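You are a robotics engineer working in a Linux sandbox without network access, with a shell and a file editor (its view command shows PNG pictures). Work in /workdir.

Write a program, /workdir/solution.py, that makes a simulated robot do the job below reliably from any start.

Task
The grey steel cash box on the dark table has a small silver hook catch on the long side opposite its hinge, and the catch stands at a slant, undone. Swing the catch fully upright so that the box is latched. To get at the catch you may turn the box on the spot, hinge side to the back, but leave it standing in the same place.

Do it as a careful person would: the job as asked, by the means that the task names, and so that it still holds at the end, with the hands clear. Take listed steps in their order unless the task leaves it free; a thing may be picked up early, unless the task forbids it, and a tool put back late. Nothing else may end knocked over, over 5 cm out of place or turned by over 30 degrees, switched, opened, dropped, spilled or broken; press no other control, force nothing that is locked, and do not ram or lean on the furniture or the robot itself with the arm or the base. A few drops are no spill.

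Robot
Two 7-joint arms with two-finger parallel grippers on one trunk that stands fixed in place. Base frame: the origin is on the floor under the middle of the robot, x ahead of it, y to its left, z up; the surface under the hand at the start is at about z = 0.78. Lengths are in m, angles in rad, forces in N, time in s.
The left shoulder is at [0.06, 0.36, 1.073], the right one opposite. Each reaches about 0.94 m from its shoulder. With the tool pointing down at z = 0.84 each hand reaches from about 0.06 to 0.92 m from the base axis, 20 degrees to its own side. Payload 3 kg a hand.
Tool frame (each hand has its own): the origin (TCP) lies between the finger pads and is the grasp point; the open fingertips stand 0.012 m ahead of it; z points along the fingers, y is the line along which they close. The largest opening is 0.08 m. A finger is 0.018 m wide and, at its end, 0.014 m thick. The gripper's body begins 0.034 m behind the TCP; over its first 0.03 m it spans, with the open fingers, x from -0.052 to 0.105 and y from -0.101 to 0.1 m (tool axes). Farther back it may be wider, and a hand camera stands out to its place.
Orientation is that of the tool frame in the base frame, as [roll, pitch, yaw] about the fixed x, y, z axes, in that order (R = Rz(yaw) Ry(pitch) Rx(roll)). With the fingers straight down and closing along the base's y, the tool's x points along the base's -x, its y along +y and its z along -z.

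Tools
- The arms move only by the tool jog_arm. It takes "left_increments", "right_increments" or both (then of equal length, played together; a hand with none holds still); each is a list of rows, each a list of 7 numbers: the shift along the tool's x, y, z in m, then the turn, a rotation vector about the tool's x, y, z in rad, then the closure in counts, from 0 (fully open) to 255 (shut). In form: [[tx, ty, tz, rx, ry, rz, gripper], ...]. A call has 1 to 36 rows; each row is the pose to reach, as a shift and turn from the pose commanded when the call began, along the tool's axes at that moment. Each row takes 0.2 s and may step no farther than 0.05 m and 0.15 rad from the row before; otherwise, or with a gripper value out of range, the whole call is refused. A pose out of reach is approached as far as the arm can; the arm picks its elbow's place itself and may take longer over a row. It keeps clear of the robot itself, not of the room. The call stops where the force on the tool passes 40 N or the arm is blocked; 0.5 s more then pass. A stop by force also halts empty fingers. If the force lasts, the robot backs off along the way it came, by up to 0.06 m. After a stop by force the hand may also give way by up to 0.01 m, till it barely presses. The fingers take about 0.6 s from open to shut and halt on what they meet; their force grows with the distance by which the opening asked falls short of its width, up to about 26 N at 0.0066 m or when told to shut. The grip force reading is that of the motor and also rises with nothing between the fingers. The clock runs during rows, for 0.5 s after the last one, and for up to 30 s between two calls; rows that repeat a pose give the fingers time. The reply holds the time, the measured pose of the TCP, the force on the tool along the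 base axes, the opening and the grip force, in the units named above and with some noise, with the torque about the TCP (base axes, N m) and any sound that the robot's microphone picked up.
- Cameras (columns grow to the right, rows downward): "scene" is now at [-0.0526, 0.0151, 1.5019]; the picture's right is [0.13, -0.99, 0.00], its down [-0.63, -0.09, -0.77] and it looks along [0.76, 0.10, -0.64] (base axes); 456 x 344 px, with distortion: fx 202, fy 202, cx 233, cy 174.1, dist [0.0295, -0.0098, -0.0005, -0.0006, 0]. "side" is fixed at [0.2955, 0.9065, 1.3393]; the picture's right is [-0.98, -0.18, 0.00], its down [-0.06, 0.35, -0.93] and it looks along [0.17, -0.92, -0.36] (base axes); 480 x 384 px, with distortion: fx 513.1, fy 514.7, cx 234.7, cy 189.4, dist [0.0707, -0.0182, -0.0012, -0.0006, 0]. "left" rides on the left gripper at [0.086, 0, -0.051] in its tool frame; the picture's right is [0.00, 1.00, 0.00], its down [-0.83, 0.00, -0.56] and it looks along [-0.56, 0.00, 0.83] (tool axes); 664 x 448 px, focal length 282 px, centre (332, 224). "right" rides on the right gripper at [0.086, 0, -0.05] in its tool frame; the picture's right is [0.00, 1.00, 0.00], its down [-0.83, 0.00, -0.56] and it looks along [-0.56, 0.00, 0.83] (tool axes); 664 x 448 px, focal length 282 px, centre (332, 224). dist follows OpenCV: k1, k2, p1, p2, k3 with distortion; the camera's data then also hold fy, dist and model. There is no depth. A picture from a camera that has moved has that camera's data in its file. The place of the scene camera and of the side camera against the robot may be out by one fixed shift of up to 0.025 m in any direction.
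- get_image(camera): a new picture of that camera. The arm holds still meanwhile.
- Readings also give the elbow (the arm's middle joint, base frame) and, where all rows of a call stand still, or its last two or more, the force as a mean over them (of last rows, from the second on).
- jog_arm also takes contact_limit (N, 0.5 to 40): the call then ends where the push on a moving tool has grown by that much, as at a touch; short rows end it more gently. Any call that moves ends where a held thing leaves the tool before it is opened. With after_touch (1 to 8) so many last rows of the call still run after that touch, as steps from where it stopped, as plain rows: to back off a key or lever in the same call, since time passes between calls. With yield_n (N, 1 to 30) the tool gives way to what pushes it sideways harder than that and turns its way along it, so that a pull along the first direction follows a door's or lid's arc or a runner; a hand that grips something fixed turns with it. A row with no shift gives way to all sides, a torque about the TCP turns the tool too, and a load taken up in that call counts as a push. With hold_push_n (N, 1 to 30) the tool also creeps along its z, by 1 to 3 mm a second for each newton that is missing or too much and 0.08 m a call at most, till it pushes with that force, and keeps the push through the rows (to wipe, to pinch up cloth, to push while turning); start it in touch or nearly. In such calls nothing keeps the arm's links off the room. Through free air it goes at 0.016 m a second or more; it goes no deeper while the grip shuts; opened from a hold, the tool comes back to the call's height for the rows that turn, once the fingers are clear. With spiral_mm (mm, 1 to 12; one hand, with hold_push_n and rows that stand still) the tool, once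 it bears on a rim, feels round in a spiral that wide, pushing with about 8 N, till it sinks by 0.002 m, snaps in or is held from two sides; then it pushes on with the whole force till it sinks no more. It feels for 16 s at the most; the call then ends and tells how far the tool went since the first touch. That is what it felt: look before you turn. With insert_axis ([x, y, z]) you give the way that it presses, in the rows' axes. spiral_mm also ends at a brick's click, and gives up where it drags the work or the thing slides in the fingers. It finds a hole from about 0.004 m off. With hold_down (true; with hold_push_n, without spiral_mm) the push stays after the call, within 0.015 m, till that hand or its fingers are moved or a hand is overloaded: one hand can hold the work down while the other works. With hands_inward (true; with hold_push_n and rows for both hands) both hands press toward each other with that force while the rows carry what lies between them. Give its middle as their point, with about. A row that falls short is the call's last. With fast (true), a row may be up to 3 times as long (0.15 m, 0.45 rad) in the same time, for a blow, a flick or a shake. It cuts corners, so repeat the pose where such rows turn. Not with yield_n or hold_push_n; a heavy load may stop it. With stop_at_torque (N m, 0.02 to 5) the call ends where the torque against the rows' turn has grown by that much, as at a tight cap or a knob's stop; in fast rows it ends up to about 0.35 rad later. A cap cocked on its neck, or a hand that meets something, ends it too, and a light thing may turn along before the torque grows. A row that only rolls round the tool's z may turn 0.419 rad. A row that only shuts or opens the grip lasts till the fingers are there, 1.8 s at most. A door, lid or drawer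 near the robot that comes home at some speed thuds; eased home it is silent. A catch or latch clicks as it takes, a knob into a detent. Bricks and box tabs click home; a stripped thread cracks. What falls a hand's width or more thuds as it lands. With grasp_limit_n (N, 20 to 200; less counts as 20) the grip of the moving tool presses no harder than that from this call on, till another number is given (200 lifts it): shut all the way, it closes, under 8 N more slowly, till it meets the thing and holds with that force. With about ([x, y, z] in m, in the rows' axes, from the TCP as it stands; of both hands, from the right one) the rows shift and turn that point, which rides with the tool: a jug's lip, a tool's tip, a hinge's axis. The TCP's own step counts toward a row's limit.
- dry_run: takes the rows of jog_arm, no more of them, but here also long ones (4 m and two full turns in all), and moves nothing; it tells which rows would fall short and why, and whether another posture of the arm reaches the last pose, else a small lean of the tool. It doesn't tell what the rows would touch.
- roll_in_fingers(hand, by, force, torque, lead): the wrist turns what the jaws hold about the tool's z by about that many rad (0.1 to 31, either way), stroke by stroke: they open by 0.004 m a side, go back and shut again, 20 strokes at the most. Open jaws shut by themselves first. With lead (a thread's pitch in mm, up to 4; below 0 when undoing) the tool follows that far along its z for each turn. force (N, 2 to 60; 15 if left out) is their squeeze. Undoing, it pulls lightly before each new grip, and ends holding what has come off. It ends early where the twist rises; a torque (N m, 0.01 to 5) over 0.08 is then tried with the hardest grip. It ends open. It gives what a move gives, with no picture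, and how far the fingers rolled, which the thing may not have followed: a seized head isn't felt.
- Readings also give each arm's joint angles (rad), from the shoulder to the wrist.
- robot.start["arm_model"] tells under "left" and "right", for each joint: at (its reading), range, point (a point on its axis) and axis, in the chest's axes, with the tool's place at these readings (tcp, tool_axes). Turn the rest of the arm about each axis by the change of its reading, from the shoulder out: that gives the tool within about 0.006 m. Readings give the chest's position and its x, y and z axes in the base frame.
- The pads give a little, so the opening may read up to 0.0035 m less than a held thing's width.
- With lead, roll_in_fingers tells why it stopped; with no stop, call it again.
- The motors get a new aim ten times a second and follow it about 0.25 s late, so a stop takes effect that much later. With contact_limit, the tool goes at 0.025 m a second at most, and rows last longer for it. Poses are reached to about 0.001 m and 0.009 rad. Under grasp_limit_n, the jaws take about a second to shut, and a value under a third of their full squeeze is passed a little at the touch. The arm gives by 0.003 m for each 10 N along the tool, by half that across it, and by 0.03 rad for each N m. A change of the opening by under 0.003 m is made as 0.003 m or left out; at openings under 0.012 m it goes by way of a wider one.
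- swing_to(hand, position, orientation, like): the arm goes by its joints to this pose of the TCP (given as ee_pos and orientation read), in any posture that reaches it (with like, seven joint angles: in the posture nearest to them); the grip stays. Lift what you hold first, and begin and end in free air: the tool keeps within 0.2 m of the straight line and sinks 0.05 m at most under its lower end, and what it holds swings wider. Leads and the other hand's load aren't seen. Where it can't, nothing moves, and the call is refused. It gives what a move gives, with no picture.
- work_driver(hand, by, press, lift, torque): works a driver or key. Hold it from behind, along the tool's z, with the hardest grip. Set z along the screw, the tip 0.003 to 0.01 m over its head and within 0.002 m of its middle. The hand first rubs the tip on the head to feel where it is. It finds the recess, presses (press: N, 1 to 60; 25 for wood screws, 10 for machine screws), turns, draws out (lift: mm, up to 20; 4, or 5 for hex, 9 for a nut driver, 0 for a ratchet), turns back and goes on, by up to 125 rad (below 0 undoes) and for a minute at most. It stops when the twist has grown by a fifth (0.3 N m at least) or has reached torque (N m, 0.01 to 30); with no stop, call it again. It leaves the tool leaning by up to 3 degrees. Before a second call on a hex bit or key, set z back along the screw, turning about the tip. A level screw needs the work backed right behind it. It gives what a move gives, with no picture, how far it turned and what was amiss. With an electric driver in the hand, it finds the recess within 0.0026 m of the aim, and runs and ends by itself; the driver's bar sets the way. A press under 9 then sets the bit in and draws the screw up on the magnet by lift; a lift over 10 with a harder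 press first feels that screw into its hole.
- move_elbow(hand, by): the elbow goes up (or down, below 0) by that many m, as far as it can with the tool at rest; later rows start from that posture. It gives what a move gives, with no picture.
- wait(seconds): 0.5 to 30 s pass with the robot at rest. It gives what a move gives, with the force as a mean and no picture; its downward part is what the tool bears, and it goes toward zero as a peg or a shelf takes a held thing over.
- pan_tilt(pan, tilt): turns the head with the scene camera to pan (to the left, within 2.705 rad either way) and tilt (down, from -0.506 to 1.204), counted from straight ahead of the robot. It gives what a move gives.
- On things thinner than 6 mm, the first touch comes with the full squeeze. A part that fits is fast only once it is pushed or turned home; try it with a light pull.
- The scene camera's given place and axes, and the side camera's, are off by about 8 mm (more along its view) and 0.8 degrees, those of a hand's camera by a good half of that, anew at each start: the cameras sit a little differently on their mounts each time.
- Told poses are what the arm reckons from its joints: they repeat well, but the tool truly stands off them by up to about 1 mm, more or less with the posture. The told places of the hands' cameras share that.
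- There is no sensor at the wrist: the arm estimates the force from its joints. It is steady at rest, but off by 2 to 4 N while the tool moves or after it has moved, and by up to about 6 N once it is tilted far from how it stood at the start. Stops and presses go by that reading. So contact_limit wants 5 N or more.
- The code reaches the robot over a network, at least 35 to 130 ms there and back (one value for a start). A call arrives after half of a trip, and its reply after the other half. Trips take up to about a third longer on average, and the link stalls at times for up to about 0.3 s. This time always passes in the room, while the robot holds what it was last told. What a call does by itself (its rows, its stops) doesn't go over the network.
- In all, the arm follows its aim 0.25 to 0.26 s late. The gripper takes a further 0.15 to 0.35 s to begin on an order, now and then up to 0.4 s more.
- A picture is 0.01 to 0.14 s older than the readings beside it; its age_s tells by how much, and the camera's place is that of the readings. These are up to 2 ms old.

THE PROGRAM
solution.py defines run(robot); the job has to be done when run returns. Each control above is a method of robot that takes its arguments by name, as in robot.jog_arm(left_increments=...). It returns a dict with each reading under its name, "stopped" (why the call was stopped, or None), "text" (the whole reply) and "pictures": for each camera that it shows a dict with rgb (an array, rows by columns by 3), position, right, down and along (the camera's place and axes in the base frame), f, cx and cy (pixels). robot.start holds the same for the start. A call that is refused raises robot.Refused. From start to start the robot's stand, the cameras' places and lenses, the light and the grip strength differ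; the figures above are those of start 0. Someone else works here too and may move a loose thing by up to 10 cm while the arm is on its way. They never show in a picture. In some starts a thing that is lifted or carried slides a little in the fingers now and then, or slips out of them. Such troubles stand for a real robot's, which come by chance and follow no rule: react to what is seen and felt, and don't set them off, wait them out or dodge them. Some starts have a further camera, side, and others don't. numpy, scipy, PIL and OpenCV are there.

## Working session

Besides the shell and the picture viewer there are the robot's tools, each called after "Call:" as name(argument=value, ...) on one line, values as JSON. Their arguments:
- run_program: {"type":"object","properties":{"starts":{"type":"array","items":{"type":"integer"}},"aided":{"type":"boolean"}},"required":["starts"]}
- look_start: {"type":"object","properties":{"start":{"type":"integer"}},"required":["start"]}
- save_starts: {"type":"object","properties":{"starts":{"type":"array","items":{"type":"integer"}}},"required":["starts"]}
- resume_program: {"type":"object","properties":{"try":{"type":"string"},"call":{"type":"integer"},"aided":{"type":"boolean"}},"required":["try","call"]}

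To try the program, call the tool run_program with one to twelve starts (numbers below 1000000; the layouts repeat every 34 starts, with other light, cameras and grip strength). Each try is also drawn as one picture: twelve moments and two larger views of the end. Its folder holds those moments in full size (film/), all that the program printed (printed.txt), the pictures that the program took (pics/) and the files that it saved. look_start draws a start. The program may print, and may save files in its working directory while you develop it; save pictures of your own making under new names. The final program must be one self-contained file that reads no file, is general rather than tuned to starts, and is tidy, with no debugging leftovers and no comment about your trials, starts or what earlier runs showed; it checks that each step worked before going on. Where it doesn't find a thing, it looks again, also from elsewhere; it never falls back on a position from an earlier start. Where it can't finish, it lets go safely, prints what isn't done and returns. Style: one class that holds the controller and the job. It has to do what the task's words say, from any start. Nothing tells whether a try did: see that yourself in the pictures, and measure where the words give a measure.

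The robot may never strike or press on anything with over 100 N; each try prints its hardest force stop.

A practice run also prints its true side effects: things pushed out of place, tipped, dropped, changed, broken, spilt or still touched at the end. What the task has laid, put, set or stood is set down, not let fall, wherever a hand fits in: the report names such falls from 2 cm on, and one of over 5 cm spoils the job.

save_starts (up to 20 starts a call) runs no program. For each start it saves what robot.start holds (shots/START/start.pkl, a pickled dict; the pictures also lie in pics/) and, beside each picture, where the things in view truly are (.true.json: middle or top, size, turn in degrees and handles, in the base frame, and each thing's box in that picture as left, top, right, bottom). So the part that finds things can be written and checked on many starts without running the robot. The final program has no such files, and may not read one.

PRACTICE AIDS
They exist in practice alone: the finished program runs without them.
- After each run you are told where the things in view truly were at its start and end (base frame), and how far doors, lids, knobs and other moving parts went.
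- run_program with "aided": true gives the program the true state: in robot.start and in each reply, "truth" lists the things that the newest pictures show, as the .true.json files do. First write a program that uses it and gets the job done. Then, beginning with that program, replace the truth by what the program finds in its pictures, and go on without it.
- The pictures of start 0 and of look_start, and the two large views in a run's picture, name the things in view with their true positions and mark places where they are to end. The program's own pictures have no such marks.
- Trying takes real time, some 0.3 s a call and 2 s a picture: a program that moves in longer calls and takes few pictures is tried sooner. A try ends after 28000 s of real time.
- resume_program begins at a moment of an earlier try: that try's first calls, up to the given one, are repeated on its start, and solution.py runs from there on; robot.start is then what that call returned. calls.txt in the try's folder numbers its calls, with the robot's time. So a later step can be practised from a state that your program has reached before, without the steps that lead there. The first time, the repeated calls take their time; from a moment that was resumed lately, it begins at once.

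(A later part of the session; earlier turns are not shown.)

Call:
run_program(starts=[2,3,4,5,6,7,8,9,10,11,12,13], aided=true)

```text
start 2: the program ran to its end; ended at 22 s after 24 calls; force stops 0; side effects: none; picture: runs/005_start2/film.png
truly, at the start (base frame, m): cash box catch middle [0.488, -0.012, 0.821], turned to 42.0 degrees (shut 0.0, open 80.0); cash box lid middle [0.6, -0.049, 0.861], turned to -0.0 degrees (shut 0.0, open 105.0); cash box middle [0.6, -0.05, 0.806], turned -150.0 degrees; storage box left latch middle [0.769, -0.336, 0.926], turned to -0.0 degrees (shut 0.0, open 120.0); puzzle cube top layer middle [0.653, -0.552, 0.828], turned to 0.0 degrees (shut 0.0, open 360.0); storage box middle [0.78, -0.481, 0.855], turned -86.0 degrees
truly, at the end (base frame, m): cash box catch middle [0.492, -0.009, 0.825], turned to 17.2 degrees (shut 0.0, open 80.0); cash box lid middle [0.6, -0.049, 0.861], turned to -0.0 degrees (shut 0.0, open 105.0); cash box middle [0.6, -0.05, 0.806], turned -150.0 degrees; storage box left latch middle [0.769, -0.336, 0.926], turned to -0.0 degrees (shut 0.0, open 120.0); puzzle cube top layer middle [0.653, -0.552, 0.828], turned to 0.0 degrees (shut 0.0, open 360.0); storage box middle [0.78, -0.481, 0.855], turned -86.0 degrees
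truly, parts that move: cash box catch turns from 0 (shut) to 80 (open) degrees: 42 at the start, 3.4 to 42 on the way, 17.2 at the end; cash box lid turns from 0 (shut) to 105 (open) degrees: -0 at the start, -0 to -0 on the way, -0 at the end; storage box left latch turns from 0 (shut) to 120 (open) degrees: -0 at the start, -0 to -0 on the way, -0 at the end; puzzle cube top layer turns from 0 (shut) to 360 (open) degrees: 0 at the start, 0 to 0 on the way, 0 at the end
   truth [0.6, -0.05, 0.806] -150.0 42.0 [0.499, -0.005, 0.812] -0.0
move t 2.6 err [-0.0003  0.0001 -0.0001] rot [-0.004 -0.    -0.   ] F [0.0, -1.3, 2.4] stop None []
   truth [0.6, -0.05, 0.806] -150.0 42.0 [0.499, -0.005, 0.812] -0.0
move t 4.5 err [0.0004 0.0002 0.0002] rot [ 0.003  0.002 -0.001] F [-1.4, -1.5, 3.9] stop None []
   truth [0.6, -0.05, 0.806] -150.0 42.0 [0.499, -0.005, 0.812] -0.0
move t 6.0 err [-0.0001  0.0006 -0.0003] rot [ 0.002 -0.003  0.002] F [-1.6, -1.1, 1.6] stop None []
   truth [0.6, -0.05, 0.806] -150.0 42.0 [0.499, -0.005, 0.812] -0.0
move t 7.1 err [ 0.0007 -0.      0.0001] rot [ 0.001 -0.003  0.002] F [0.2, -2.6, 1.2] stop None []
   truth [0.6, -0.05, 0.806] -150.0 42.0 [0.499, -0.005, 0.812] -0.0
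move t 8.9 err [-0.0006 -0.0009  0.0002] rot [-0.005  0.004 -0.003] F [-0.1, -2.2, 1.9] stop None []
   truth [0.6, -0.05, 0.806] -150.0 42.0 [0.499, -0.005, 0.812] -0.0
move t 10.6 err [-0.0001  0.0006 -0.0001] rot [ 0.003 -0.003  0.003] F [1.1, -0.1, 1.7] stop None []
   truth [0.6, -0.05, 0.806] -150.0 42.0 [0.499, -0.005, 0.812] -0.0
move t 12.9 err [-0.0006 -0.0004  0.0009] rot [-0.003  0.003 -0.003] F [-4.2, -2.7, 3.2] stop None []
   truth [0.6, -0.05, 0.806] -150.0 32.7 [0.499, -0.005, 0.812] -0.0
move t 14.6 err [0.0005 0.     0.0021] rot [-0.002  0.004 -0.003] F [-4.3, -2.1, 5.0] stop None []
   truth [0.6, -0.05, 0.806] -150.0 14.3 [0.499, -0.005, 0.812] -0.0
move t 16.1 err [ 0.0001 -0.0003  0.0019] rot [0.01  0.004 0.001] F [-3.7, -4.2, 9.0] stop None []
   truth [0.6, -0.05, 0.806] -150.0 3.4 [0.499, -0.005, 0.812] -0.0
move t 17.4 err [ 0.0001 -0.0003 -0.0004] rot [ 0.001 -0.003 -0.   ] F [-2.7, -0.2, 8.1] stop None []
move t 18.4 err [-0.0001  0.0008 -0.0046] rot [-0.002 -0.006  0.003] F [1.6, -1.4, 1.3] stop None []
   truth [0.6, -0.05, 0.806] -150.0 17.2 [0.5, -0.004, 0.812] -0.0
move t 20.0 err [ 0.0001  0.0005 -0.0002] rot [-0.003  0.003  0.002] F [-0.6, -2.5, 2.7] stop None []
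   truth [0.6, -0.05, 0.806] -150.0 17.2 [0.5, -0.004, 0.812] -0.0
move t 21.5 err [ 0.0004 -0.     -0.0002] rot [-0.002  0.003  0.003] F [0.6, -2.0, -0.7] stop None []

start 3: the program ran to its end; ended at 21 s after 24 calls; force stops 0; side effects: none; picture: runs/005_start3/film.png
truly, at the start (base frame, m): cash box catch middle [0.488, -0.062, 0.821], turned to 42.0 degrees (shut 0.0, open 80.0); storage box left latch middle [0.769, -0.386, 0.926], turned to -0.0 degrees (shut 0.0, open 120.0); cash box lid middle [0.599, -0.099, 0.861], turned to -0.0 degrees (shut 0.0, open 105.0); cash box middle [0.6, -0.1, 0.806], turned -150.0 degrees; puzzle cube top layer middle [0.653, -0.602, 0.828], turned to 0.0 degrees (shut 0.0, open 360.0); storage box middle [0.78, -0.531, 0.855], turned -86.0 degrees; puzzle cube middle layer middle [0.653, -0.602, 0.808], turned to 0.0 degrees (shut 0.0, open 360.0); puzzle cube middle [0.653, -0.602, 0.789], turned -69.0 degrees; charging stand middle [0.85, 0.45, 0.826], turned -90.0 degrees; hand fan rotor middle [0.666, -0.673, 0.795], turned to 0.0 degrees (shut 0.0, open 360.0)
truly, at the end (base frame, m): cash box catch middle [0.493, -0.058, 0.826], turned to 15.3 degrees (shut 0.0, open 80.0); cash box lid middle [0.6, -0.099, 0.861], turned to -0.0 degrees (shut 0.0, open 105.0); cash box middle [0.601, -0.1, 0.806], turned -150.0 degrees; storage box left latch middle [0.769, -0.386, 0.926], turned to -0.0 degrees (shut 0.0, open 120.0); puzzle cube top layer middle [0.653, -0.602, 0.828], turned to 0.0 degrees (shut 0.0, open 360.0); storage box middle [0.78, -0.531, 0.855], turned -86.0 degrees; puzzle cube middle layer middle [0.653, -0.602, 0.808], turned to 0.0 degrees (shut 0.0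, open 360.0); puzzle cube middle [0.653, -0.602, 0.789], turned -69.0 degrees; hand fan rotor middle [0.666, -0.673, 0.795], turned to 0.0 degrees (shut 0.0, open 360.0)
truly, parts that move: cash box catch turns from 0 (shut) to 80 (open) degrees: 42 at the start, 3.2 to 42 on the way, 15.3 at the end; storage box left latch turns from 0 (shut) to 120 (open) degrees: -0 at the start, -0 to -0 on the way, -0 at the end; cash box lid turns from 0 (shut) to 105 (open) degrees: -0 at the start, -0 to -0 on the way, -0 at the end; puzzle cube top layer turns from 0 (shut) to 360 (open) degrees: 0 at the start, 0 to 0 on the way, 0 at the end; puzzle cube middle layer turns from 0 (shut) to 360 (open) degrees: 0 at the start, 0 to 0 on the way, 0 at the end; hand fan rotor turns from 0 (shut) to 360 (open) degrees: 0 at the start, 0 to 0 on the way, 0 at the end
   truth [0.6, -0.1, 0.806] -150.0 42.0 [0.499, -0.055, 0.812] -0.0
move t 2.6 err [ 0.     -0.0006  0.0001] rot [-0.002  0.     0.001] F [-0.6, -0.8, 1.0] stop None []
   truth [0.6, -0.1, 0.806] -150.0 42.0 [0.499, -0.055, 0.812] -0.0
move t 4.4 err [0.0005 0.001  0.    ] rot [ 0.005 -0.002 -0.005] F [-1.7, -1.6, 0.5] stop None []
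   truth [0.6, -0.1, 0.806] -150.0 42.0 [0.499, -0.055, 0.812] -0.0
move t 5.8 err [-0.0008 -0.0008 -0.0001] rot [ 0.     0.003 -0.001] F [-1.5, -1.9, 2.4] stop None []
   truth [0.6, -0.1, 0.806] -150.0 42.0 [0.499, -0.055, 0.812] -0.0
move t 6.9 err [ 0.0002  0.0008 -0.0002] rot [-0.004 -0.004  0.008] F [-2.4, -2.0, 2.5] stop None []
   truth [0.6, -0.1, 0.806] -150.0 42.0 [0.499, -0.055, 0.812] -0.0
move t 8.7 err [ 0.0004 -0.0006  0.0003] rot [-0.     0.002  0.001] F [-1.3, -1.9, 0.1] stop None []
   truth [0.6, -0.1, 0.806] -150.0 42.0 [0.499, -0.055, 0.812] -0.0
move t 10.3 err [-0.0003 -0.      0.0003] rot [-0.     0.002  0.001] F [-2.2, -1.3, 0.6] stop None []
   truth [0.6, -0.1, 0.806] -150.0 42.0 [0.499, -0.055, 0.812] -0.0
move t 12.8 err [-0.0011 -0.0003  0.0007] rot [-0.     0.005  0.001] F [-5.1, -1.1, 3.9] stop None []
   truth [0.601, -0.1, 0.806] -150.0 28.5 [0.5, -0.055, 0.812] -0.0
move t 14.4 err [0.0013 0.0004 0.0022] rot [ 0.002 -0.002 -0.003] F [-6.5, 0.3, 5.8] stop None []
   truth [0.601, -0.1, 0.806] -150.0 7.5 [0.5, -0.055, 0.812] -0.0
move t 15.6 err [-0.0002 -0.0005  0.0015] rot [ 0.004  0.001 -0.003] F [-6.7, -2.4, 8.3] stop None []
   truth [0.601, -0.1, 0.806] -150.0 3.2 [0.5, -0.055, 0.812] -0.0
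move t 16.6 err [-0.0002 -0.0003 -0.0007] rot [ 0.003 -0.001 -0.005] F [-5.7, -1.3, 6.8] stop None []
move t 17.6 err [ 0.0004  0.0006 -0.0042] rot [-0.004 -0.001  0.006] F [-0.8, -1.8, 0.1] stop None []
   truth [0.601, -0.1, 0.806] -150.0 15.3 [0.5, -0.055, 0.812] -0.0
move t 19.2 err [-0.0008  0.0002  0.0008] rot [-0.008 -0.003 -0.002] F [-3.3, -1.2, 1.4] stop None []
   truth [0.601, -0.1, 0.806] -150.0 15.3 [0.5, -0.055, 0.812] -0.0
move t 21.4 err [ 0.0004 -0.0005 -0.001 ] rot [ 0.005 -0.003  0.003] F [-1.9, -1.3, 1.0] stop None []

start 4: the program ran to its end; ended at 24 s after 24 calls; force stops 0; side effects: none; picture: runs/005_start4/film.png
truly, at the start (base frame, m): cash box catch middle [0.438, -0.012, 0.821], turned to 42.0 degrees (shut 0.0, open 80.0); cash box lid middle [0.55, -0.049, 0.861], turned to -0.0 degrees (shut 0.0, open 105.0); storage box left latch middle [0.719, -0.336, 0.926], turned to -0.0 degrees (shut 0.0, open 120.0); cash box middle [0.55, -0.05, 0.806], turned -150.0 degrees; charging stand middle [0.8, 0.5, 0.826], turned -90.0 degrees; storage box middle [0.73, -0.481, 0.855], turned -86.0 degrees; puzzle cube top layer middle [0.603, -0.552, 0.828], turned to 0.0 degrees (shut 0.0, open 360.0); puzzle cube middle layer middle [0.603, -0.552, 0.808], turned to 0.0 degrees (shut 0.0, open 360.0); puzzle cube middle [0.603, -0.552, 0.789], turned -69.0 degrees
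truly, at the end (base frame, m): cash box catch middle [0.447, -0.006, 0.827], turned to 2.3 degrees (shut 0.0, open 80.0); cash box lid middle [0.552, -0.048, 0.861], turned to -0.0 degrees (shut 0.0, open 105.0); cash box middle [0.552, -0.049, 0.806], turned -150.0 degrees; storage box left latch middle [0.719, -0.336, 0.926], turned to -0.0 degrees (shut 0.0, open 120.0); storage box middle [0.73, -0.481, 0.855], turned -86.0 degrees; puzzle cube top layer middle [0.603, -0.552, 0.828], turned to 0.0 degrees (shut 0.0, open 360.0); puzzle cube middle layer middle [0.603, -0.552, 0.808], turned to 0.0 degrees (shut 0.0, open 360.0); puzzle cube middle [0.603, -0.552, 0.789], turned -69.0 degrees
truly, parts that move: cash box catch turns from 0 (shut) to 80 (open) degrees: 42 at the start, 2.3 to 42 on the way, 2.3 at the end; cash box lid turns from 0 (shut) to 105 (open) degrees: -0 at the start, -0 to -0 on the way, -0 at the end; storage box left latch turns from 0 (shut) to 120 (open) degrees: -0 at the start, -0 to -0 on the way, -0 at the end; puzzle cube top layer turns from 0 (shut) to 360 (open) degrees: 0 at the start, 0 to 0 on the way, 0 at the end; puzzle cube middle layer turns from 0 (shut) to 360 (open) degrees: 0 at the start, 0 to 0 on the way, 0 at the end
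   truth [0.55, -0.05, 0.806] -150.0 42.0 [0.449, -0.005, 0.812] -0.0
move t 2.6 err [-0.0001  0.0007  0.0004] rot [ 0.002 -0.     0.004] F [-1.0, 0.5, -0.8] stop None []
   truth [0.55, -0.05, 0.806] -150.0 42.0 [0.449, -0.005, 0.812] -0.0
move t 4.6 err [ 0.0001 -0.     -0.0008] rot [0.001 0.001 0.001] F [0.1, 0.0, -1.6] stop None []
   truth [0.55, -0.05, 0.806] -150.0 42.0 [0.449, -0.005, 0.812] -0.0
move t 6.2 err [-0.0006 -0.0002  0.0001] rot [-0.    -0.001  0.001] F [0.1, 0.6, -1.6] stop None []
   truth [0.55, -0.05, 0.806] -150.0 42.0 [0.449, -0.005, 0.812] -0.0
move t 7.4 err [ 0.0001 -0.0001 -0.0001] rot [-0.001 -0.001  0.001] F [-0.8, -0.1, -2.4] stop None []
   truth [0.55, -0.05, 0.806] -150.0 42.0 [0.449, -0.005, 0.812] -0.0
move t 9.4 err [-0.0002  0.0006  0.0003] rot [-0.003 -0.001 -0.003] F [0.9, 1.2, -1.8] stop None []
   truth [0.55, -0.05, 0.806] -150.0 42.0 [0.449, -0.005, 0.812] -0.0
move t 11.2 err [-0.0005 -0.0002  0.0001] rot [-0.003 -0.001 -0.003] F [-0.2, 0.3, -0.6] stop None []
   truth [0.55, -0.05, 0.806] -150.0 42.0 [0.449, -0.005, 0.812] -0.0
move t 13.3 err [-0.0001 -0.0006  0.001 ] rot [ 0.001  0.004 -0.001] F [-3.9, -2.0, 0.5] stop None []
   truth [0.551, -0.05, 0.806] -150.0 35.4 [0.45, -0.004, 0.812] -0.0
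move t 15.3 err [ 0.0004  0.0008 -0.0013] rot [ 0.003  0.005 -0.   ] F [-0.3, 0.7, -2.1] stop None []
   truth [0.552, -0.049, 0.806] -150.0 13.8 [0.451, -0.003, 0.812] -0.0
move t 16.9 err [0.0002 0.0002 0.0005] rot [-0.004 -0.001  0.003] F [0.2, -0.4, -2.1] stop None []
   truth [0.552, -0.049, 0.806] -150.0 2.3 [0.451, -0.003, 0.812] -0.0
move t 18.3 err [-0.0002 -0.0007  0.0003] rot [ 0.002 -0.008  0.002] F [0.6, 0.5, -1.4] stop None []
move t 19.3 err [ 0.0002  0.0005 -0.0008] rot [0.004 0.004 0.002] F [0.2, -0.8, -1.6] stop None []
   truth [0.552, -0.049, 0.806] -150.0 2.3 [0.451, -0.003, 0.812] -0.0
move t 21.1 err [-0.0001 -0.0002  0.0005] rot [ 0.    -0.001 -0.   ] F [0.7, -0.1, -1.1] stop None []
   truth [0.552, -0.049, 0.806] -150.0 2.3 [0.451, -0.003, 0.812] -0.0
move t 23.5 err [ 0.0004 -0.0008  0.0003] rot [-0.002 -0.001 -0.   ] F [-0.3, 0.0, -1.7] stop None []

start 5: the program ran to its end; ended at 22 s after 24 calls; force stops 0; side effects: none; picture: runs/005_start5/film.png
truly, at the start (base frame, m): cash box catch middle [0.488, -0.012, 0.821], turned to 42.0 degrees (shut 0.0, open 80.0); storage box left latch middle [0.769, -0.336, 0.926], turned to -0.0 degrees (shut 0.0, open 120.0); cash box lid middle [0.6, -0.049, 0.861], turned to -0.0 degrees (shut 0.0, open 105.0); cash box middle [0.6, -0.05, 0.806], turned -150.0 degrees; storage box middle [0.78, -0.481, 0.855], turned -86.0 degrees; puzzle cube top layer middle [0.653, -0.552, 0.828], turned to 0.0 degrees (shut 0.0, open 360.0); puzzle cube middle layer middle [0.653, -0.552, 0.808], turned to 0.0 degrees (shut 0.0, open 360.0); puzzle cube middle [0.653, -0.552, 0.789], turned -69.0 degrees; charging stand middle [0.85, 0.5, 0.826], turned -90.0 degrees; hand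 fan rotor middle [0.666, -0.623, 0.795], turned to 0.0 degrees (shut 0.0, open 360.0); storage box right latch middle [0.791, -0.629, 0.927], turned to 11.0 degrees (shut 0.0, open 120.0)
truly, at the end (base frame, m): cash box catch middle [0.498, -0.006, 0.827], turned to 0.0 degrees (shut 0.0, open 80.0); cash box lid middle [0.601, -0.049, 0.861], turned to -0.0 degrees (shut 0.0, open 105.0); storage box left latch middle [0.769, -0.336, 0.926], turned to -0.0 degrees (shut 0.0, open 120.0); cash box middle [0.602, -0.05, 0.806], turned -150.0 degrees; storage box middle [0.78, -0.481, 0.855], turned -86.0 degrees; puzzle cube top layer middle [0.653, -0.552, 0.828], turned to 0.0 degrees (shut 0.0, open 360.0); puzzle cube middle layer middle [0.653, -0.552, 0.808], turned to 0.0 degrees (shut 0.0, open 360.0); puzzle cube middle [0.653, -0.552, 0.789], turned -69.0 degrees; hand fan rotor middle [0.666, -0.623, 0.795], turned to 0.0 degrees (shut 0.0, open 360.0); storage box right latch middle [0.791, -0.629, 0.927], turned to 11.0 degrees (shut 0.0, open 120.0)
truly, parts that move: cash box catch turns from 0 (shut) to 80 (open) degrees: 42 at the start, -0 to 42 on the way, 0 at the end; storage box left latch turns from 0 (shut) to 120 (open) degrees: -0 at the start, -0 to -0 on the way, -0 at the end; cash box lid turns from 0 (shut) to 105 (open) degrees: -0 at the start, -0 to -0 on the way, -0 at the end; puzzle cube top layer turns from 0 (shut) to 360 (open) degrees: 0 at the start, 0 to 0 on the way, 0 at the end; puzzle cube middle layer turns from 0 (shut) to 360 (open) degrees: 0 at the start, 0 to 0 on the way, 0 at the end; hand fan rotor turns from 0 (shut) to 360 (open) degrees: 0 at the start, 0 to 0 on the way, 0 at the end; storage box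 right latch turns from 0 (shut) to 120 (open) degrees: 11 at the start, 11 to 11 on the way, 11 at the end
   truth [0.6, -0.05, 0.806] -150.0 42.0 [0.499, -0.005, 0.812] -0.0
move t 2.6 err [-0.0008 -0.0006 -0.0003] rot [ 0.002 -0.002 -0.001] F [0.2, 1.1, 0.8] stop None []
   truth [0.6, -0.05, 0.806] -150.0 42.0 [0.499, -0.005, 0.812] -0.0
move t 4.6 err [0.0002 0.0009 0.0001] rot [-0.001  0.006  0.002] F [1.7, -0.3, 0.7] stop None []
   truth [0.6, -0.05, 0.806] -150.0 42.0 [0.499, -0.005, 0.812] -0.0
move t 6.1 err [-0.0001  0.0002 -0.0005] rot [ 0.003 -0.004 -0.001] F [1.0, 2.4, -0.2] stop None []
   truth [0.6, -0.05, 0.806] -150.0 42.0 [0.499, -0.005, 0.812] -0.0
move t 7.2 err [ 0.0006 -0.0001 -0.0001] rot [-0.005  0.001  0.002] F [-0.5, 1.7, -0.3] stop None []
   truth [0.6, -0.05, 0.806] -150.0 42.0 [0.499, -0.005, 0.812] -0.0
move t 9.0 err [-0.0005 -0.0004  0.0003] rot [ 0.003 -0.001 -0.   ] F [0.1, 1.6, -0.5] stop None []
   truth [0.6, -0.05, 0.806] -150.0 42.0 [0.499, -0.005, 0.812] -0.0
move t 10.7 err [ 0.0003 -0.0004 -0.0005] rot [ 0.003 -0.001 -0.   ] F [-0.1, 1.3, -0.2] stop None []
   truth [0.6, -0.05, 0.806] -150.0 42.0 [0.499, -0.005, 0.812] -0.0
move t 12.8 err [-0.0015 -0.0005  0.0009] rot [-0.009  0.001 -0.   ] F [-1.3, -0.3, 0.3] stop None []
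   truth [0.6, -0.05, 0.806] -150.0 33.1 [0.5, -0.005, 0.812] -0.0
move t 14.9 err [ 0.0011  0.0006 -0.0007] rot [-0.001  0.001 -0.002] F [1.0, 0.7, -2.6] stop None []
   truth [0.602, -0.05, 0.806] -150.0 4.1 [0.501, -0.004, 0.812] -0.0
move t 15.9 err [-0.      0.0003  0.0002] rot [0.004 0.001 0.006] F [1.2, 1.6, -1.7] stop None []
   truth [0.602, -0.05, 0.806] -150.0 0.0 [0.501, -0.004, 0.812] -0.0
move t 17.4 err [ 0.0001 -0.     -0.0003] rot [ 0.001 -0.001 -0.002] F [3.1, 2.4, -0.8] stop None []
move t 18.3 err [ 0.0001  0.0006 -0.0002] rot [ 0.001  0.001 -0.002] F [-0.4, 2.2, -0.4] stop None []
   truth [0.602, -0.05, 0.806] -150.0 0.0 [0.501, -0.004, 0.812] -0.0
move t 20.0 err [-0.0002 -0.0006  0.0003] rot [-0.001 -0.003 -0.   ] F [1.7, 1.7, 0.2] stop None []
   truth [0.602, -0.05, 0.806] -150.0 0.0 [0.501, -0.004, 0.812] -0.0
move t 21.5 err [ 0.     -0.0001 -0.0004] rot [ 0.001 -0.003  0.002] F [1.9, 0.3, -0.8] stop None []

start 6: the program ran to its end; ended at 21 s after 24 calls; force stops 0; side effects: none; picture: runs/005_start6/film.png
truly, at the start (base frame, m): cash box catch middle [0.488, -0.062, 0.821], turned to 42.0 degrees (shut 0.0, open 80.0); cash box lid middle [0.6, -0.099, 0.861], turned to -0.0 degrees (shut 0.0, open 105.0); storage box left latch middle [0.769, -0.386, 0.926], turned to -0.0 degrees (shut 0.0, open 120.0); cash box middle [0.6, -0.1, 0.806], turned -150.0 degrees; storage box middle [0.78, -0.531, 0.855], turned -86.0 degrees; puzzle cube top layer middle [0.653, -0.602, 0.828], turned to 0.0 degrees (shut 0.0, open 360.0); puzzle cube middle layer middle [0.653, -0.602, 0.808], turned to 0.0 degrees (shut 0.0, open 360.0); puzzle cube middle [0.653, -0.602, 0.789], turned -69.0 degrees
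truly, at the end (base frame, m): cash box catch middle [0.497, -0.056, 0.827], turned to 0.0 degrees (shut 0.0, open 80.0); cash box lid middle [0.601, -0.099, 0.861], turned to -0.0 degrees (shut 0.0, open 105.0); cash box middle [0.601, -0.1, 0.806], turned -150.0 degrees; storage box left latch middle [0.769, -0.386, 0.926], turned to -0.0 degrees (shut 0.0, open 120.0); storage box middle [0.78, -0.531, 0.855], turned -86.0 degrees; puzzle cube top layer middle [0.653, -0.602, 0.828], turned to 0.0 degrees (shut 0.0, open 360.0); puzzle cube middle layer middle [0.653, -0.602, 0.808], turned to 0.0 degrees (shut 0.0, open 360.0); puzzle cube middle [0.653, -0.602, 0.789], turned -69.0 degrees
truly, parts that move: cash box catch turns from 0 (shut) to 80 (open) degrees: 42 at the start, -0 to 42 on the way, 0 at the end; cash box lid turns from 0 (shut) to 105 (open) degrees: -0 at the start, -0 to -0 on the way, -0 at the end; storage box left latch turns from 0 (shut) to 120 (open) degrees: -0 at the start, -0 to -0 on the way, -0 at the end; puzzle cube top layer turns from 0 (shut) to 360 (open) degrees: 0 at the start, 0 to 0 on the way, 0 at the end; puzzle cube middle layer turns from 0 (shut) to 360 (open) degrees: 0 at the start, 0 to 0 on the way, 0 at the end
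   truth [0.6, -0.1, 0.806] -150.0 42.0 [0.499, -0.055, 0.812] -0.0
move t 2.6 err [-0.0004 -0.0002  0.0002] rot [ 0.002  0.002 -0.003] F [-0.7, 0.0, 1.1] stop None []
   truth [0.6, -0.1, 0.806] -150.0 42.0 [0.499, -0.055, 0.812] -0.0
move t 4.4 err [ 0.0002 -0.0001  0.    ] rot [-0.002  0.001  0.003] F [-0.1, -1.2, 0.0] stop None []
   truth [0.6, -0.1, 0.806] -150.0 42.0 [0.499, -0.055, 0.812] -0.0
move t 5.8 err [-0.0003 -0.0005  0.0001] rot [ 0.006 -0.004  0.001] F [-1.0, -1.3, -0.9] stop None []
   truth [0.6, -0.1, 0.806] -150.0 42.0 [0.499, -0.055, 0.812] -0.0
move t 6.8 err [ 0.0002  0.0012 -0.0008] rot [-0.003 -0.001 -0.003] F [-1.0, -1.0, 0.1] stop None []
   truth [0.6, -0.1, 0.806] -150.0 42.0 [0.499, -0.055, 0.812] -0.0
move t 8.6 err [-0.0001 -0.001   0.0011] rot [0.001 0.001 0.002] F [-1.7, -0.3, 0.6] stop None []
   truth [0.6, -0.1, 0.806] -150.0 42.0 [0.499, -0.055, 0.812] -0.0
move t 10.2 err [ 0.0003  0.0006 -0.0006] rot [0.001 0.001 0.002] F [-0.6, -0.5, 0.1] stop None []
   truth [0.6, -0.1, 0.806] -150.0 42.0 [0.499, -0.055, 0.812] -0.0
move t 12.4 err [-0.0013 -0.0006  0.001 ] rot [-0.001  0.001  0.001] F [-5.3, -1.8, 1.3] stop None []
   truth [0.6, -0.1, 0.806] -150.0 30.9 [0.499, -0.055, 0.812] -0.0
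move t 14.2 err [ 0.0003 -0.0004  0.0019] rot [ 0.001  0.004 -0.   ] F [-5.9, -0.4, 4.9] stop None []
   truth [0.601, -0.1, 0.806] -150.0 10.9 [0.5, -0.055, 0.812] -0.0
move t 15.6 err [ 0.0001 -0.     -0.0024] rot [-0.004 -0.006 -0.001] F [-5.9, -2.0, 1.6] stop None []
   truth [0.601, -0.1, 0.806] -150.0 -0.0 [0.5, -0.054, 0.812] -0.0
move t 16.8 err [ 0.0006  0.001  -0.0002] rot [-0.001  0.003 -0.   ] F [-0.7, -1.0, -1.2] stop None []
move t 17.8 err [ 0.0001 -0.0007  0.0002] rot [-0.001  0.003 -0.   ] F [-0.1, -2.3, -0.3] stop None []
   truth [0.601, -0.1, 0.806] -150.0 0.0 [0.5, -0.054, 0.812] -0.0
move t 19.4 err [-0.0001  0.0005  0.0001] rot [ 0.001 -0.006 -0.001] F [-1.6, -1.8, 0.2] stop None []
   truth [0.601, -0.1, 0.806] -150.0 0.0 [0.5, -0.054, 0.812] -0.0
move t 20.8 err [-0.0006  0.0005 -0.0007] rot [-0.001  0.004  0.002] F [-2.5, -1.3, -1.7] stop None []

start 7: the program ran to its end; ended at 21 s after 24 calls; force stops 0; side effects: none; picture: runs/005_start7/film.png
truly, at the start (base frame, m): cash box catch middle [0.438, -0.012, 0.821], turned to 42.0 degrees (shut 0.0, open 80.0); storage box left latch middle [0.719, -0.336, 0.926], turned to -0.0 degrees (shut 0.0, open 120.0); cash box lid middle [0.55, -0.049, 0.861], turned to -0.0 degrees (shut 0.0, open 105.0); cash box middle [0.55, -0.05, 0.806], turned -150.0 degrees; storage box middle [0.73, -0.481, 0.855], turned -86.0 degrees; puzzle cube top layer middle [0.603, -0.552, 0.828], turned to 0.0 degrees (shut 0.0, open 360.0); puzzle cube middle layer middle [0.603, -0.552, 0.808], turned to 0.0 degrees (shut 0.0, open 360.0); puzzle cube middle [0.603, -0.552, 0.789], turned -69.0 degrees; storage box right latch middle [0.741, -0.629, 0.927], turned to 11.0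 degrees (shut 0.0, open 120.0); hand fan rotor middle [0.616, -0.623, 0.795], turned to 0.0 degrees (shut 0.0, open 360.0); charging stand middle [0.8, 0.5, 0.826], turned -90.0 degrees
truly, at the end (base frame, m): cash box catch middle [0.448, -0.005, 0.827], turned to 2.5 degrees (shut 0.0, open 80.0); cash box lid middle [0.552, -0.048, 0.861], turned to -0.0 degrees (shut 0.0, open 105.0); storage box left latch middle [0.719, -0.336, 0.926], turned to -0.0 degrees (shut 0.0, open 120.0); cash box middle [0.552, -0.049, 0.806], turned -151.0 degrees; storage box middle [0.73, -0.481, 0.855], turned -86.0 degrees; puzzle cube top layer middle [0.603, -0.552, 0.828], turned to 0.0 degrees (shut 0.0, open 360.0); puzzle cube middle layer middle [0.603, -0.552, 0.808], turned to 0.0 degrees (shut 0.0, open 360.0); puzzle cube middle [0.603, -0.552, 0.789], turned -69.0 degrees; storage box right latch middle [0.741, -0.629, 0.927], turned to 11.0 degrees (shut 0.0, open 120.0); hand fan rotor middle [0.616, -0.623, 0.795], turned to 0.0 degrees (shut 0.0, open 360.0)
truly, parts that move: cash box catch turns from 0 (shut) to 80 (open) degrees: 42 at the start, 2.5 to 42 on the way, 2.5 at the end; storage box left latch turns from 0 (shut) to 120 (open) degrees: -0 at the start, -0 to -0 on the way, -0 at the end; cash box lid turns from 0 (shut) to 105 (open) degrees: -0 at the start, -0 to -0 on the way, -0 at the end; puzzle cube top layer turns from 0 (shut) to 360 (open) degrees: 0 at the start, 0 to 0 on the way, 0 at the end; puzzle cube middle layer turns from 0 (shut) to 360 (open) degrees: 0 at the start, 0 to 0 on the way, 0 at the end; storage box right latch turns from 0 (shut) to 120 (open) degrees: 11 at the start, 11 to 11 on the way, 11 at the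 end; hand fan rotor turns from 0 (shut) to 360 (open) degrees: 0 at the start, 0 to 0 on the way, 0 at the end
   truth [0.55, -0.05, 0.806] -150.0 42.0 [0.449, -0.005, 0.812] -0.0
move t 2.6 err [-0.0002  0.0004  0.    ] rot [-0.002 -0.004  0.001] F [-0.8, -0.9, 1.7] stop None []
   truth [0.55, -0.05, 0.806] -150.0 42.0 [0.449, -0.005, 0.812] -0.0
move t 4.4 err [ 0.0008 -0.0001  0.0002] rot [ 0.     0.001 -0.003] F [-2.0, -1.3, 2.1] stop None []
   truth [0.55, -0.05, 0.806] -150.0 42.0 [0.449, -0.005, 0.812] -0.0
move t 5.9 err [-0.0008 -0.0012 -0.0009] rot [0.001 0.004 0.006] F [-2.7, -1.5, 1.8] stop None []
   truth [0.55, -0.05, 0.806] -150.0 42.0 [0.449, -0.005, 0.812] -0.0
move t 6.9 err [0.0011 0.0004 0.0007] rot [ 0.    -0.003 -0.003] F [-1.8, -1.4, 1.4] stop None []
   truth [0.55, -0.05, 0.806] -150.0 42.0 [0.449, -0.005, 0.812] -0.0
move t 8.8 err [-0.0004 -0.     -0.    ] rot [-0.002  0.005 -0.   ] F [-1.7, -0.4, 0.8] stop None []
   truth [0.55, -0.05, 0.806] -150.0 42.0 [0.449, -0.005, 0.812] -0.0
move t 10.4 err [ 0.0001  0.0002 -0.0004] rot [ 0.001 -0.002 -0.001] F [-2.3, -0.7, 0.6] stop None []
   truth [0.55, -0.05, 0.806] -150.0 42.0 [0.449, -0.005, 0.812] -0.0
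move t 12.3 err [-0.0014 -0.0011  0.0009] rot [ 0.    -0.001 -0.003] F [-6.5, -3.1, 2.7] stop None []
   truth [0.55, -0.05, 0.806] -150.0 38.1 [0.449, -0.005, 0.812] -0.0
move t 14.6 err [ 0.0009  0.0003 -0.0008] rot [ 0.003 -0.001  0.003] F [-4.1, -1.6, 0.5] stop None []
   truth [0.552, -0.049, 0.806] -151.0 9.4 [0.452, -0.003, 0.812] -0.0
move t 16.0 err [0.0003 0.0004 0.0001] rot [ 0.003 -0.001  0.003] F [-3.5, -1.5, 0.2] stop None []
   truth [0.552, -0.049, 0.806] -151.0 2.5 [0.452, -0.003, 0.812] -0.0
move t 17.2 err [ 0.0006 -0.      0.0004] rot [-0.003  0.008 -0.003] F [-2.4, -1.6, 1.1] stop None []
move t 18.2 err [-0.0001  0.0002 -0.0002] rot [-0.007 -0.004 -0.002] F [-1.3, -1.0, 1.1] stop None []
   truth [0.552, -0.049, 0.806] -151.0 2.5 [0.452, -0.003, 0.812] -0.0
move t 19.9 err [-0.0001  0.0002 -0.0003] rot [-0.    -0.003  0.002] F [-3.6, -1.3, 0.8] stop None []
   truth [0.552, -0.049, 0.806] -151.0 2.5 [0.452, -0.003, 0.812] -0.0
move t 21.3 err [-0.0012  0.0006 -0.0004] rot [ 0.004 -0.001  0.005] F [-1.4, -0.6, 0.8] stop None []

start 8: the program ran to its end; ended at 23 s after 24 calls; force stops 0; side effects: none; picture: runs/005_start8/film.png
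truly, at the start (base frame, m): cash box catch middle [0.488, -0.012, 0.821], turned to 42.0 degrees (shut 0.0, open 80.0); storage box left latch middle [0.769, -0.336, 0.926], turned to -0.0 degrees (shut 0.0, open 120.0); puzzle cube top layer middle [0.653, -0.552, 0.828], turned to 0.0 degrees (shut 0.0, open 360.0); storage box middle [0.78, -0.481, 0.855], turned -86.0 degrees; cash box lid middle [0.6, -0.049, 0.861], turned to -0.0 degrees (shut 0.0, open 105.0); puzzle cube middle layer middle [0.653, -0.552, 0.808], turned to 0.0 degrees (shut 0.0, open 360.0); puzzle cube middle [0.653, -0.552, 0.789], turned -69.0 degrees; cash box middle [0.6, -0.05, 0.806], turned -150.0 degrees; storage box right latch middle [0.791, -0.629, 0.927], turned to 11.0 degrees (shut 0.0, open 120.0); hand fan rotor middle [0.667, -0.622, 0.795], turned to 0.0 degrees (shut 0.0, open 360.0); charging stand middle [0.85, 0.5, 0.826], turned -90.0 degrees; hand fan middle [0.665, -0.659, 0.802], turned -93.0 degrees
truly, at the end (base frame, m): cash box catch middle [0.497, -0.006, 0.827], turned to 0.8 degrees (shut 0.0, open 80.0); cash box lid middle [0.601, -0.049, 0.861], turned to -0.0 degrees (shut 0.0, open 105.0); storage box left latch middle [0.769, -0.336, 0.926], turned to -0.0 degrees (shut 0.0, open 120.0); cash box middle [0.601, -0.049, 0.806], turned -150.0 degrees; puzzle cube top layer middle [0.653, -0.552, 0.828], turned to 0.0 degrees (shut 0.0, open 360.0); storage box middle [0.78, -0.481, 0.855], turned -86.0 degrees; puzzle cube middle layer middle [0.653, -0.552, 0.808], turned to 0.0 degrees (shut 0.0, open 360.0); puzzle cube middle [0.653, -0.552, 0.789], turned -69.0 degrees; storage box right latch middle [0.791, -0.629, 0.927], turned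 to 11.0 degrees (shut 0.0, open 120.0); hand fan rotor middle [0.667, -0.622, 0.795], turned to 0.0 degrees (shut 0.0, open 360.0); hand fan middle [0.665, -0.659, 0.802], turned -93.0 degrees
truly, parts that move: cash box catch turns from 0 (shut) to 80 (open) degrees: 42 at the start, 0.8 to 42 on the way, 0.8 at the end; storage box left latch turns from 0 (shut) to 120 (open) degrees: -0 at the start, -0 to -0 on the way, -0 at the end; puzzle cube top layer turns from 0 (shut) to 360 (open) degrees: 0 at the start, 0 to 0 on the way, 0 at the end; cash box lid turns from 0 (shut) to 105 (open) degrees: -0 at the start, -0 to -0 on the way, -0 at the end; puzzle cube middle layer turns from 0 (shut) to 360 (open) degrees: 0 at the start, 0 to 0 on the way, 0 at the end; storage box right latch turns from 0 (shut) to 120 (open) degrees: 11 at the start, 11 to 11 on the way, 11 at the end; hand fan rotor turns from 0 (shut) to 360 (open) degrees: 0 at the start, 0 to 0 on the way, 0 at the end
   truth [0.6, -0.05, 0.806] -150.0 42.0 [0.499, -0.005, 0.812] -0.0
move t 2.6 err [-0.0003 -0.0005  0.0004] rot [ 0.002  0.002 -0.   ] F [0.8, -0.9, 1.1] stop None []
   truth [0.6, -0.05, 0.806] -150.0 42.0 [0.499, -0.005, 0.812] -0.0
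move t 4.6 err [ 0.0001  0.0007 -0.0001] rot [-0.001 -0.004 -0.005] F [0.7, -1.5, 1.0] stop None []
   truth [0.6, -0.05, 0.806] -150.0 42.0 [0.499, -0.005, 0.812] -0.0
move t 6.2 err [-0.0003 -0.0002  0.0004] rot [-0.002  0.002  0.005] F [2.4, -1.6, 0.7] stop None []
   truth [0.6, -0.05, 0.806] -150.0 42.0 [0.499, -0.005, 0.812] -0.0
move t 7.4 err [ 0.0007 -0.0002 -0.0004] rot [0.003 0.003 0.003] F [0.8, 0.3, 0.8] stop None []
   truth [0.6, -0.05, 0.806] -150.0 42.0 [0.499, -0.005, 0.812] -0.0
move t 9.4 err [-0.0006  0.0001  0.0006] rot [-0.002 -0.008 -0.001] F [0.6, 0.3, 0.2] stop None []
   truth [0.6, -0.05, 0.806] -150.0 42.0 [0.499, -0.005, 0.812] -0.0
move t 11.2 err [ 0.      0.0003 -0.0006] rot [ 0.002  0.004 -0.003] F [1.1, -1.1, 2.1] stop None []
   truth [0.6, -0.05, 0.806] -150.0 42.0 [0.499, -0.005, 0.812] -0.0
move t 13.4 err [-0.0013 -0.0014  0.0015] rot [-0.     0.004 -0.005] F [-2.5, -2.2, 5.5] stop None []
   truth [0.6, -0.05, 0.806] -150.0 33.3 [0.499, -0.005, 0.812] -0.0
move t 15.6 err [ 0.0012  0.0008 -0.0015] rot [-0.002  0.001  0.007] F [1.3, -0.6, 1.3] stop None []
   truth [0.601, -0.049, 0.806] -150.0 4.6 [0.501, -0.004, 0.812] -0.0
move t 17.0 err [-0.0003 -0.      0.0005] rot [ 0.    -0.006  0.005] F [0.6, -1.3, 0.1] stop None []
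   truth [0.601, -0.049, 0.806] -150.0 0.8 [0.501, -0.004, 0.812] -0.0
move t 18.1 err [ 0.0004  0.0009 -0.0002] rot [-0.     0.004 -0.005] F [0.2, 0.9, -0.9] stop None []
move t 19.2 err [ 0.0003 -0.0006  0.0002] rot [-0.001  0.004 -0.007] F [0.1, -1.5, 0.3] stop None []
   truth [0.601, -0.049, 0.806] -150.0 0.8 [0.501, -0.004, 0.812] -0.0
move t 20.9 err [-0.0005  0.0001 -0.0002] rot [-0.    -0.008  0.004] F [-0.8, -1.2, 1.5] stop None []
   truth [0.601, -0.049, 0.806] -150.0 0.8 [0.501, -0.004, 0.812] -0.0
move t 22.5 err [-0.0002  0.001  -0.0001] rot [0.004 0.001 0.005] F [0.2, 0.0, 1.6] stop None []

start 9: the program ran to its end; ended at 23 s after 24 calls; force stops 0; side effects: none; picture: runs/005_start9/film.png
truly, at the start (base frame, m): cash box catch middle [0.488, -0.062, 0.821], turned to 42.0 degrees (shut 0.0, open 80.0); cash box lid middle [0.599, -0.099, 0.861], turned to -0.0 degrees (shut 0.0, open 105.0); cash box middle [0.6, -0.1, 0.806], turned -150.0 degrees; storage box left latch middle [0.769, -0.386, 0.926], turned to -0.0 degrees (shut 0.0, open 120.0); puzzle cube top layer middle [0.653, -0.602, 0.828], turned to 0.0 degrees (shut 0.0, open 360.0); puzzle cube middle layer middle [0.653, -0.602, 0.808], turned to 0.0 degrees (shut 0.0, open 360.0); puzzle cube middle [0.653, -0.602, 0.789], turned -69.0 degrees; charging stand middle [0.85, 0.45, 0.826], turned -90.0 degrees
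truly, at the end (base frame, m): cash box catch middle [0.492, -0.059, 0.825], turned to 18.6 degrees (shut 0.0, open 80.0); cash box lid middle [0.6, -0.099, 0.861], turned to -0.0 degrees (shut 0.0, open 105.0); cash box middle [0.6, -0.1, 0.806], turned -150.0 degrees; storage box left latch middle [0.769, -0.386, 0.926], turned to -0.0 degrees (shut 0.0, open 120.0); puzzle cube top layer middle [0.653, -0.602, 0.828], turned to 0.0 degrees (shut 0.0, open 360.0); puzzle cube middle layer middle [0.653, -0.602, 0.808], turned to 0.0 degrees (shut 0.0, open 360.0); puzzle cube middle [0.653, -0.602, 0.789], turned -69.0 degrees
truly, parts that move: cash box catch turns from 0 (shut) to 80 (open) degrees: 42 at the start, 5.9 to 42 on the way, 18.6 at the end; cash box lid turns from 0 (shut) to 105 (open) degrees: -0 at the start, -0 to -0 on the way, -0 at the end; storage box left latch turns from 0 (shut) to 120 (open) degrees: -0 at the start, -0 to -0 on the way, -0 at the end; puzzle cube top layer turns from 0 (shut) to 360 (open) degrees: 0 at the start, 0 to 0 on the way, 0 at the end; puzzle cube middle layer turns from 0 (shut) to 360 (open) degrees: 0 at the start, 0 to 0 on the way, 0 at the end
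   truth [0.6, -0.1, 0.806] -150.0 42.0 [0.499, -0.055, 0.812] -0.0
move t 2.6 err [-0.0005 -0.0003 -0.0001] rot [-0.004 -0.    -0.001] F [0.8, 1.5, 0.9] stop None []
   truth [0.6, -0.1, 0.806] -150.0 42.0 [0.499, -0.055, 0.812] -0.0
move t 4.6 err [0.0008 0.0013 0.    ] rot [ 0.004 -0.001 -0.005] F [-0.2, 0.1, 2.4] stop None []
   truth [0.6, -0.1, 0.806] -150.0 42.0 [0.499, -0.055, 0.812] -0.0
move t 6.2 err [-0.0001 -0.001  -0.0007] rot [0.003 0.001 0.003] F [1.8, 1.8, 2.4] stop None []
   truth [0.6, -0.1, 0.806] -150.0 42.0 [0.499, -0.055, 0.812] -0.0
move t 7.4 err [0.0002 0.0005 0.0006] rot [ 0.    -0.002 -0.001] F [1.2, 0.0, 2.1] stop None []
   truth [0.6, -0.1, 0.806] -150.0 42.0 [0.499, -0.055, 0.812] -0.0
move t 9.4 err [ 0.0003 -0.0005 -0.    ] rot [-0.003 -0.001  0.002] F [1.2, 2.2, 1.7] stop None []
   truth [0.6, -0.1, 0.806] -150.0 42.0 [0.499, -0.055, 0.812] -0.0
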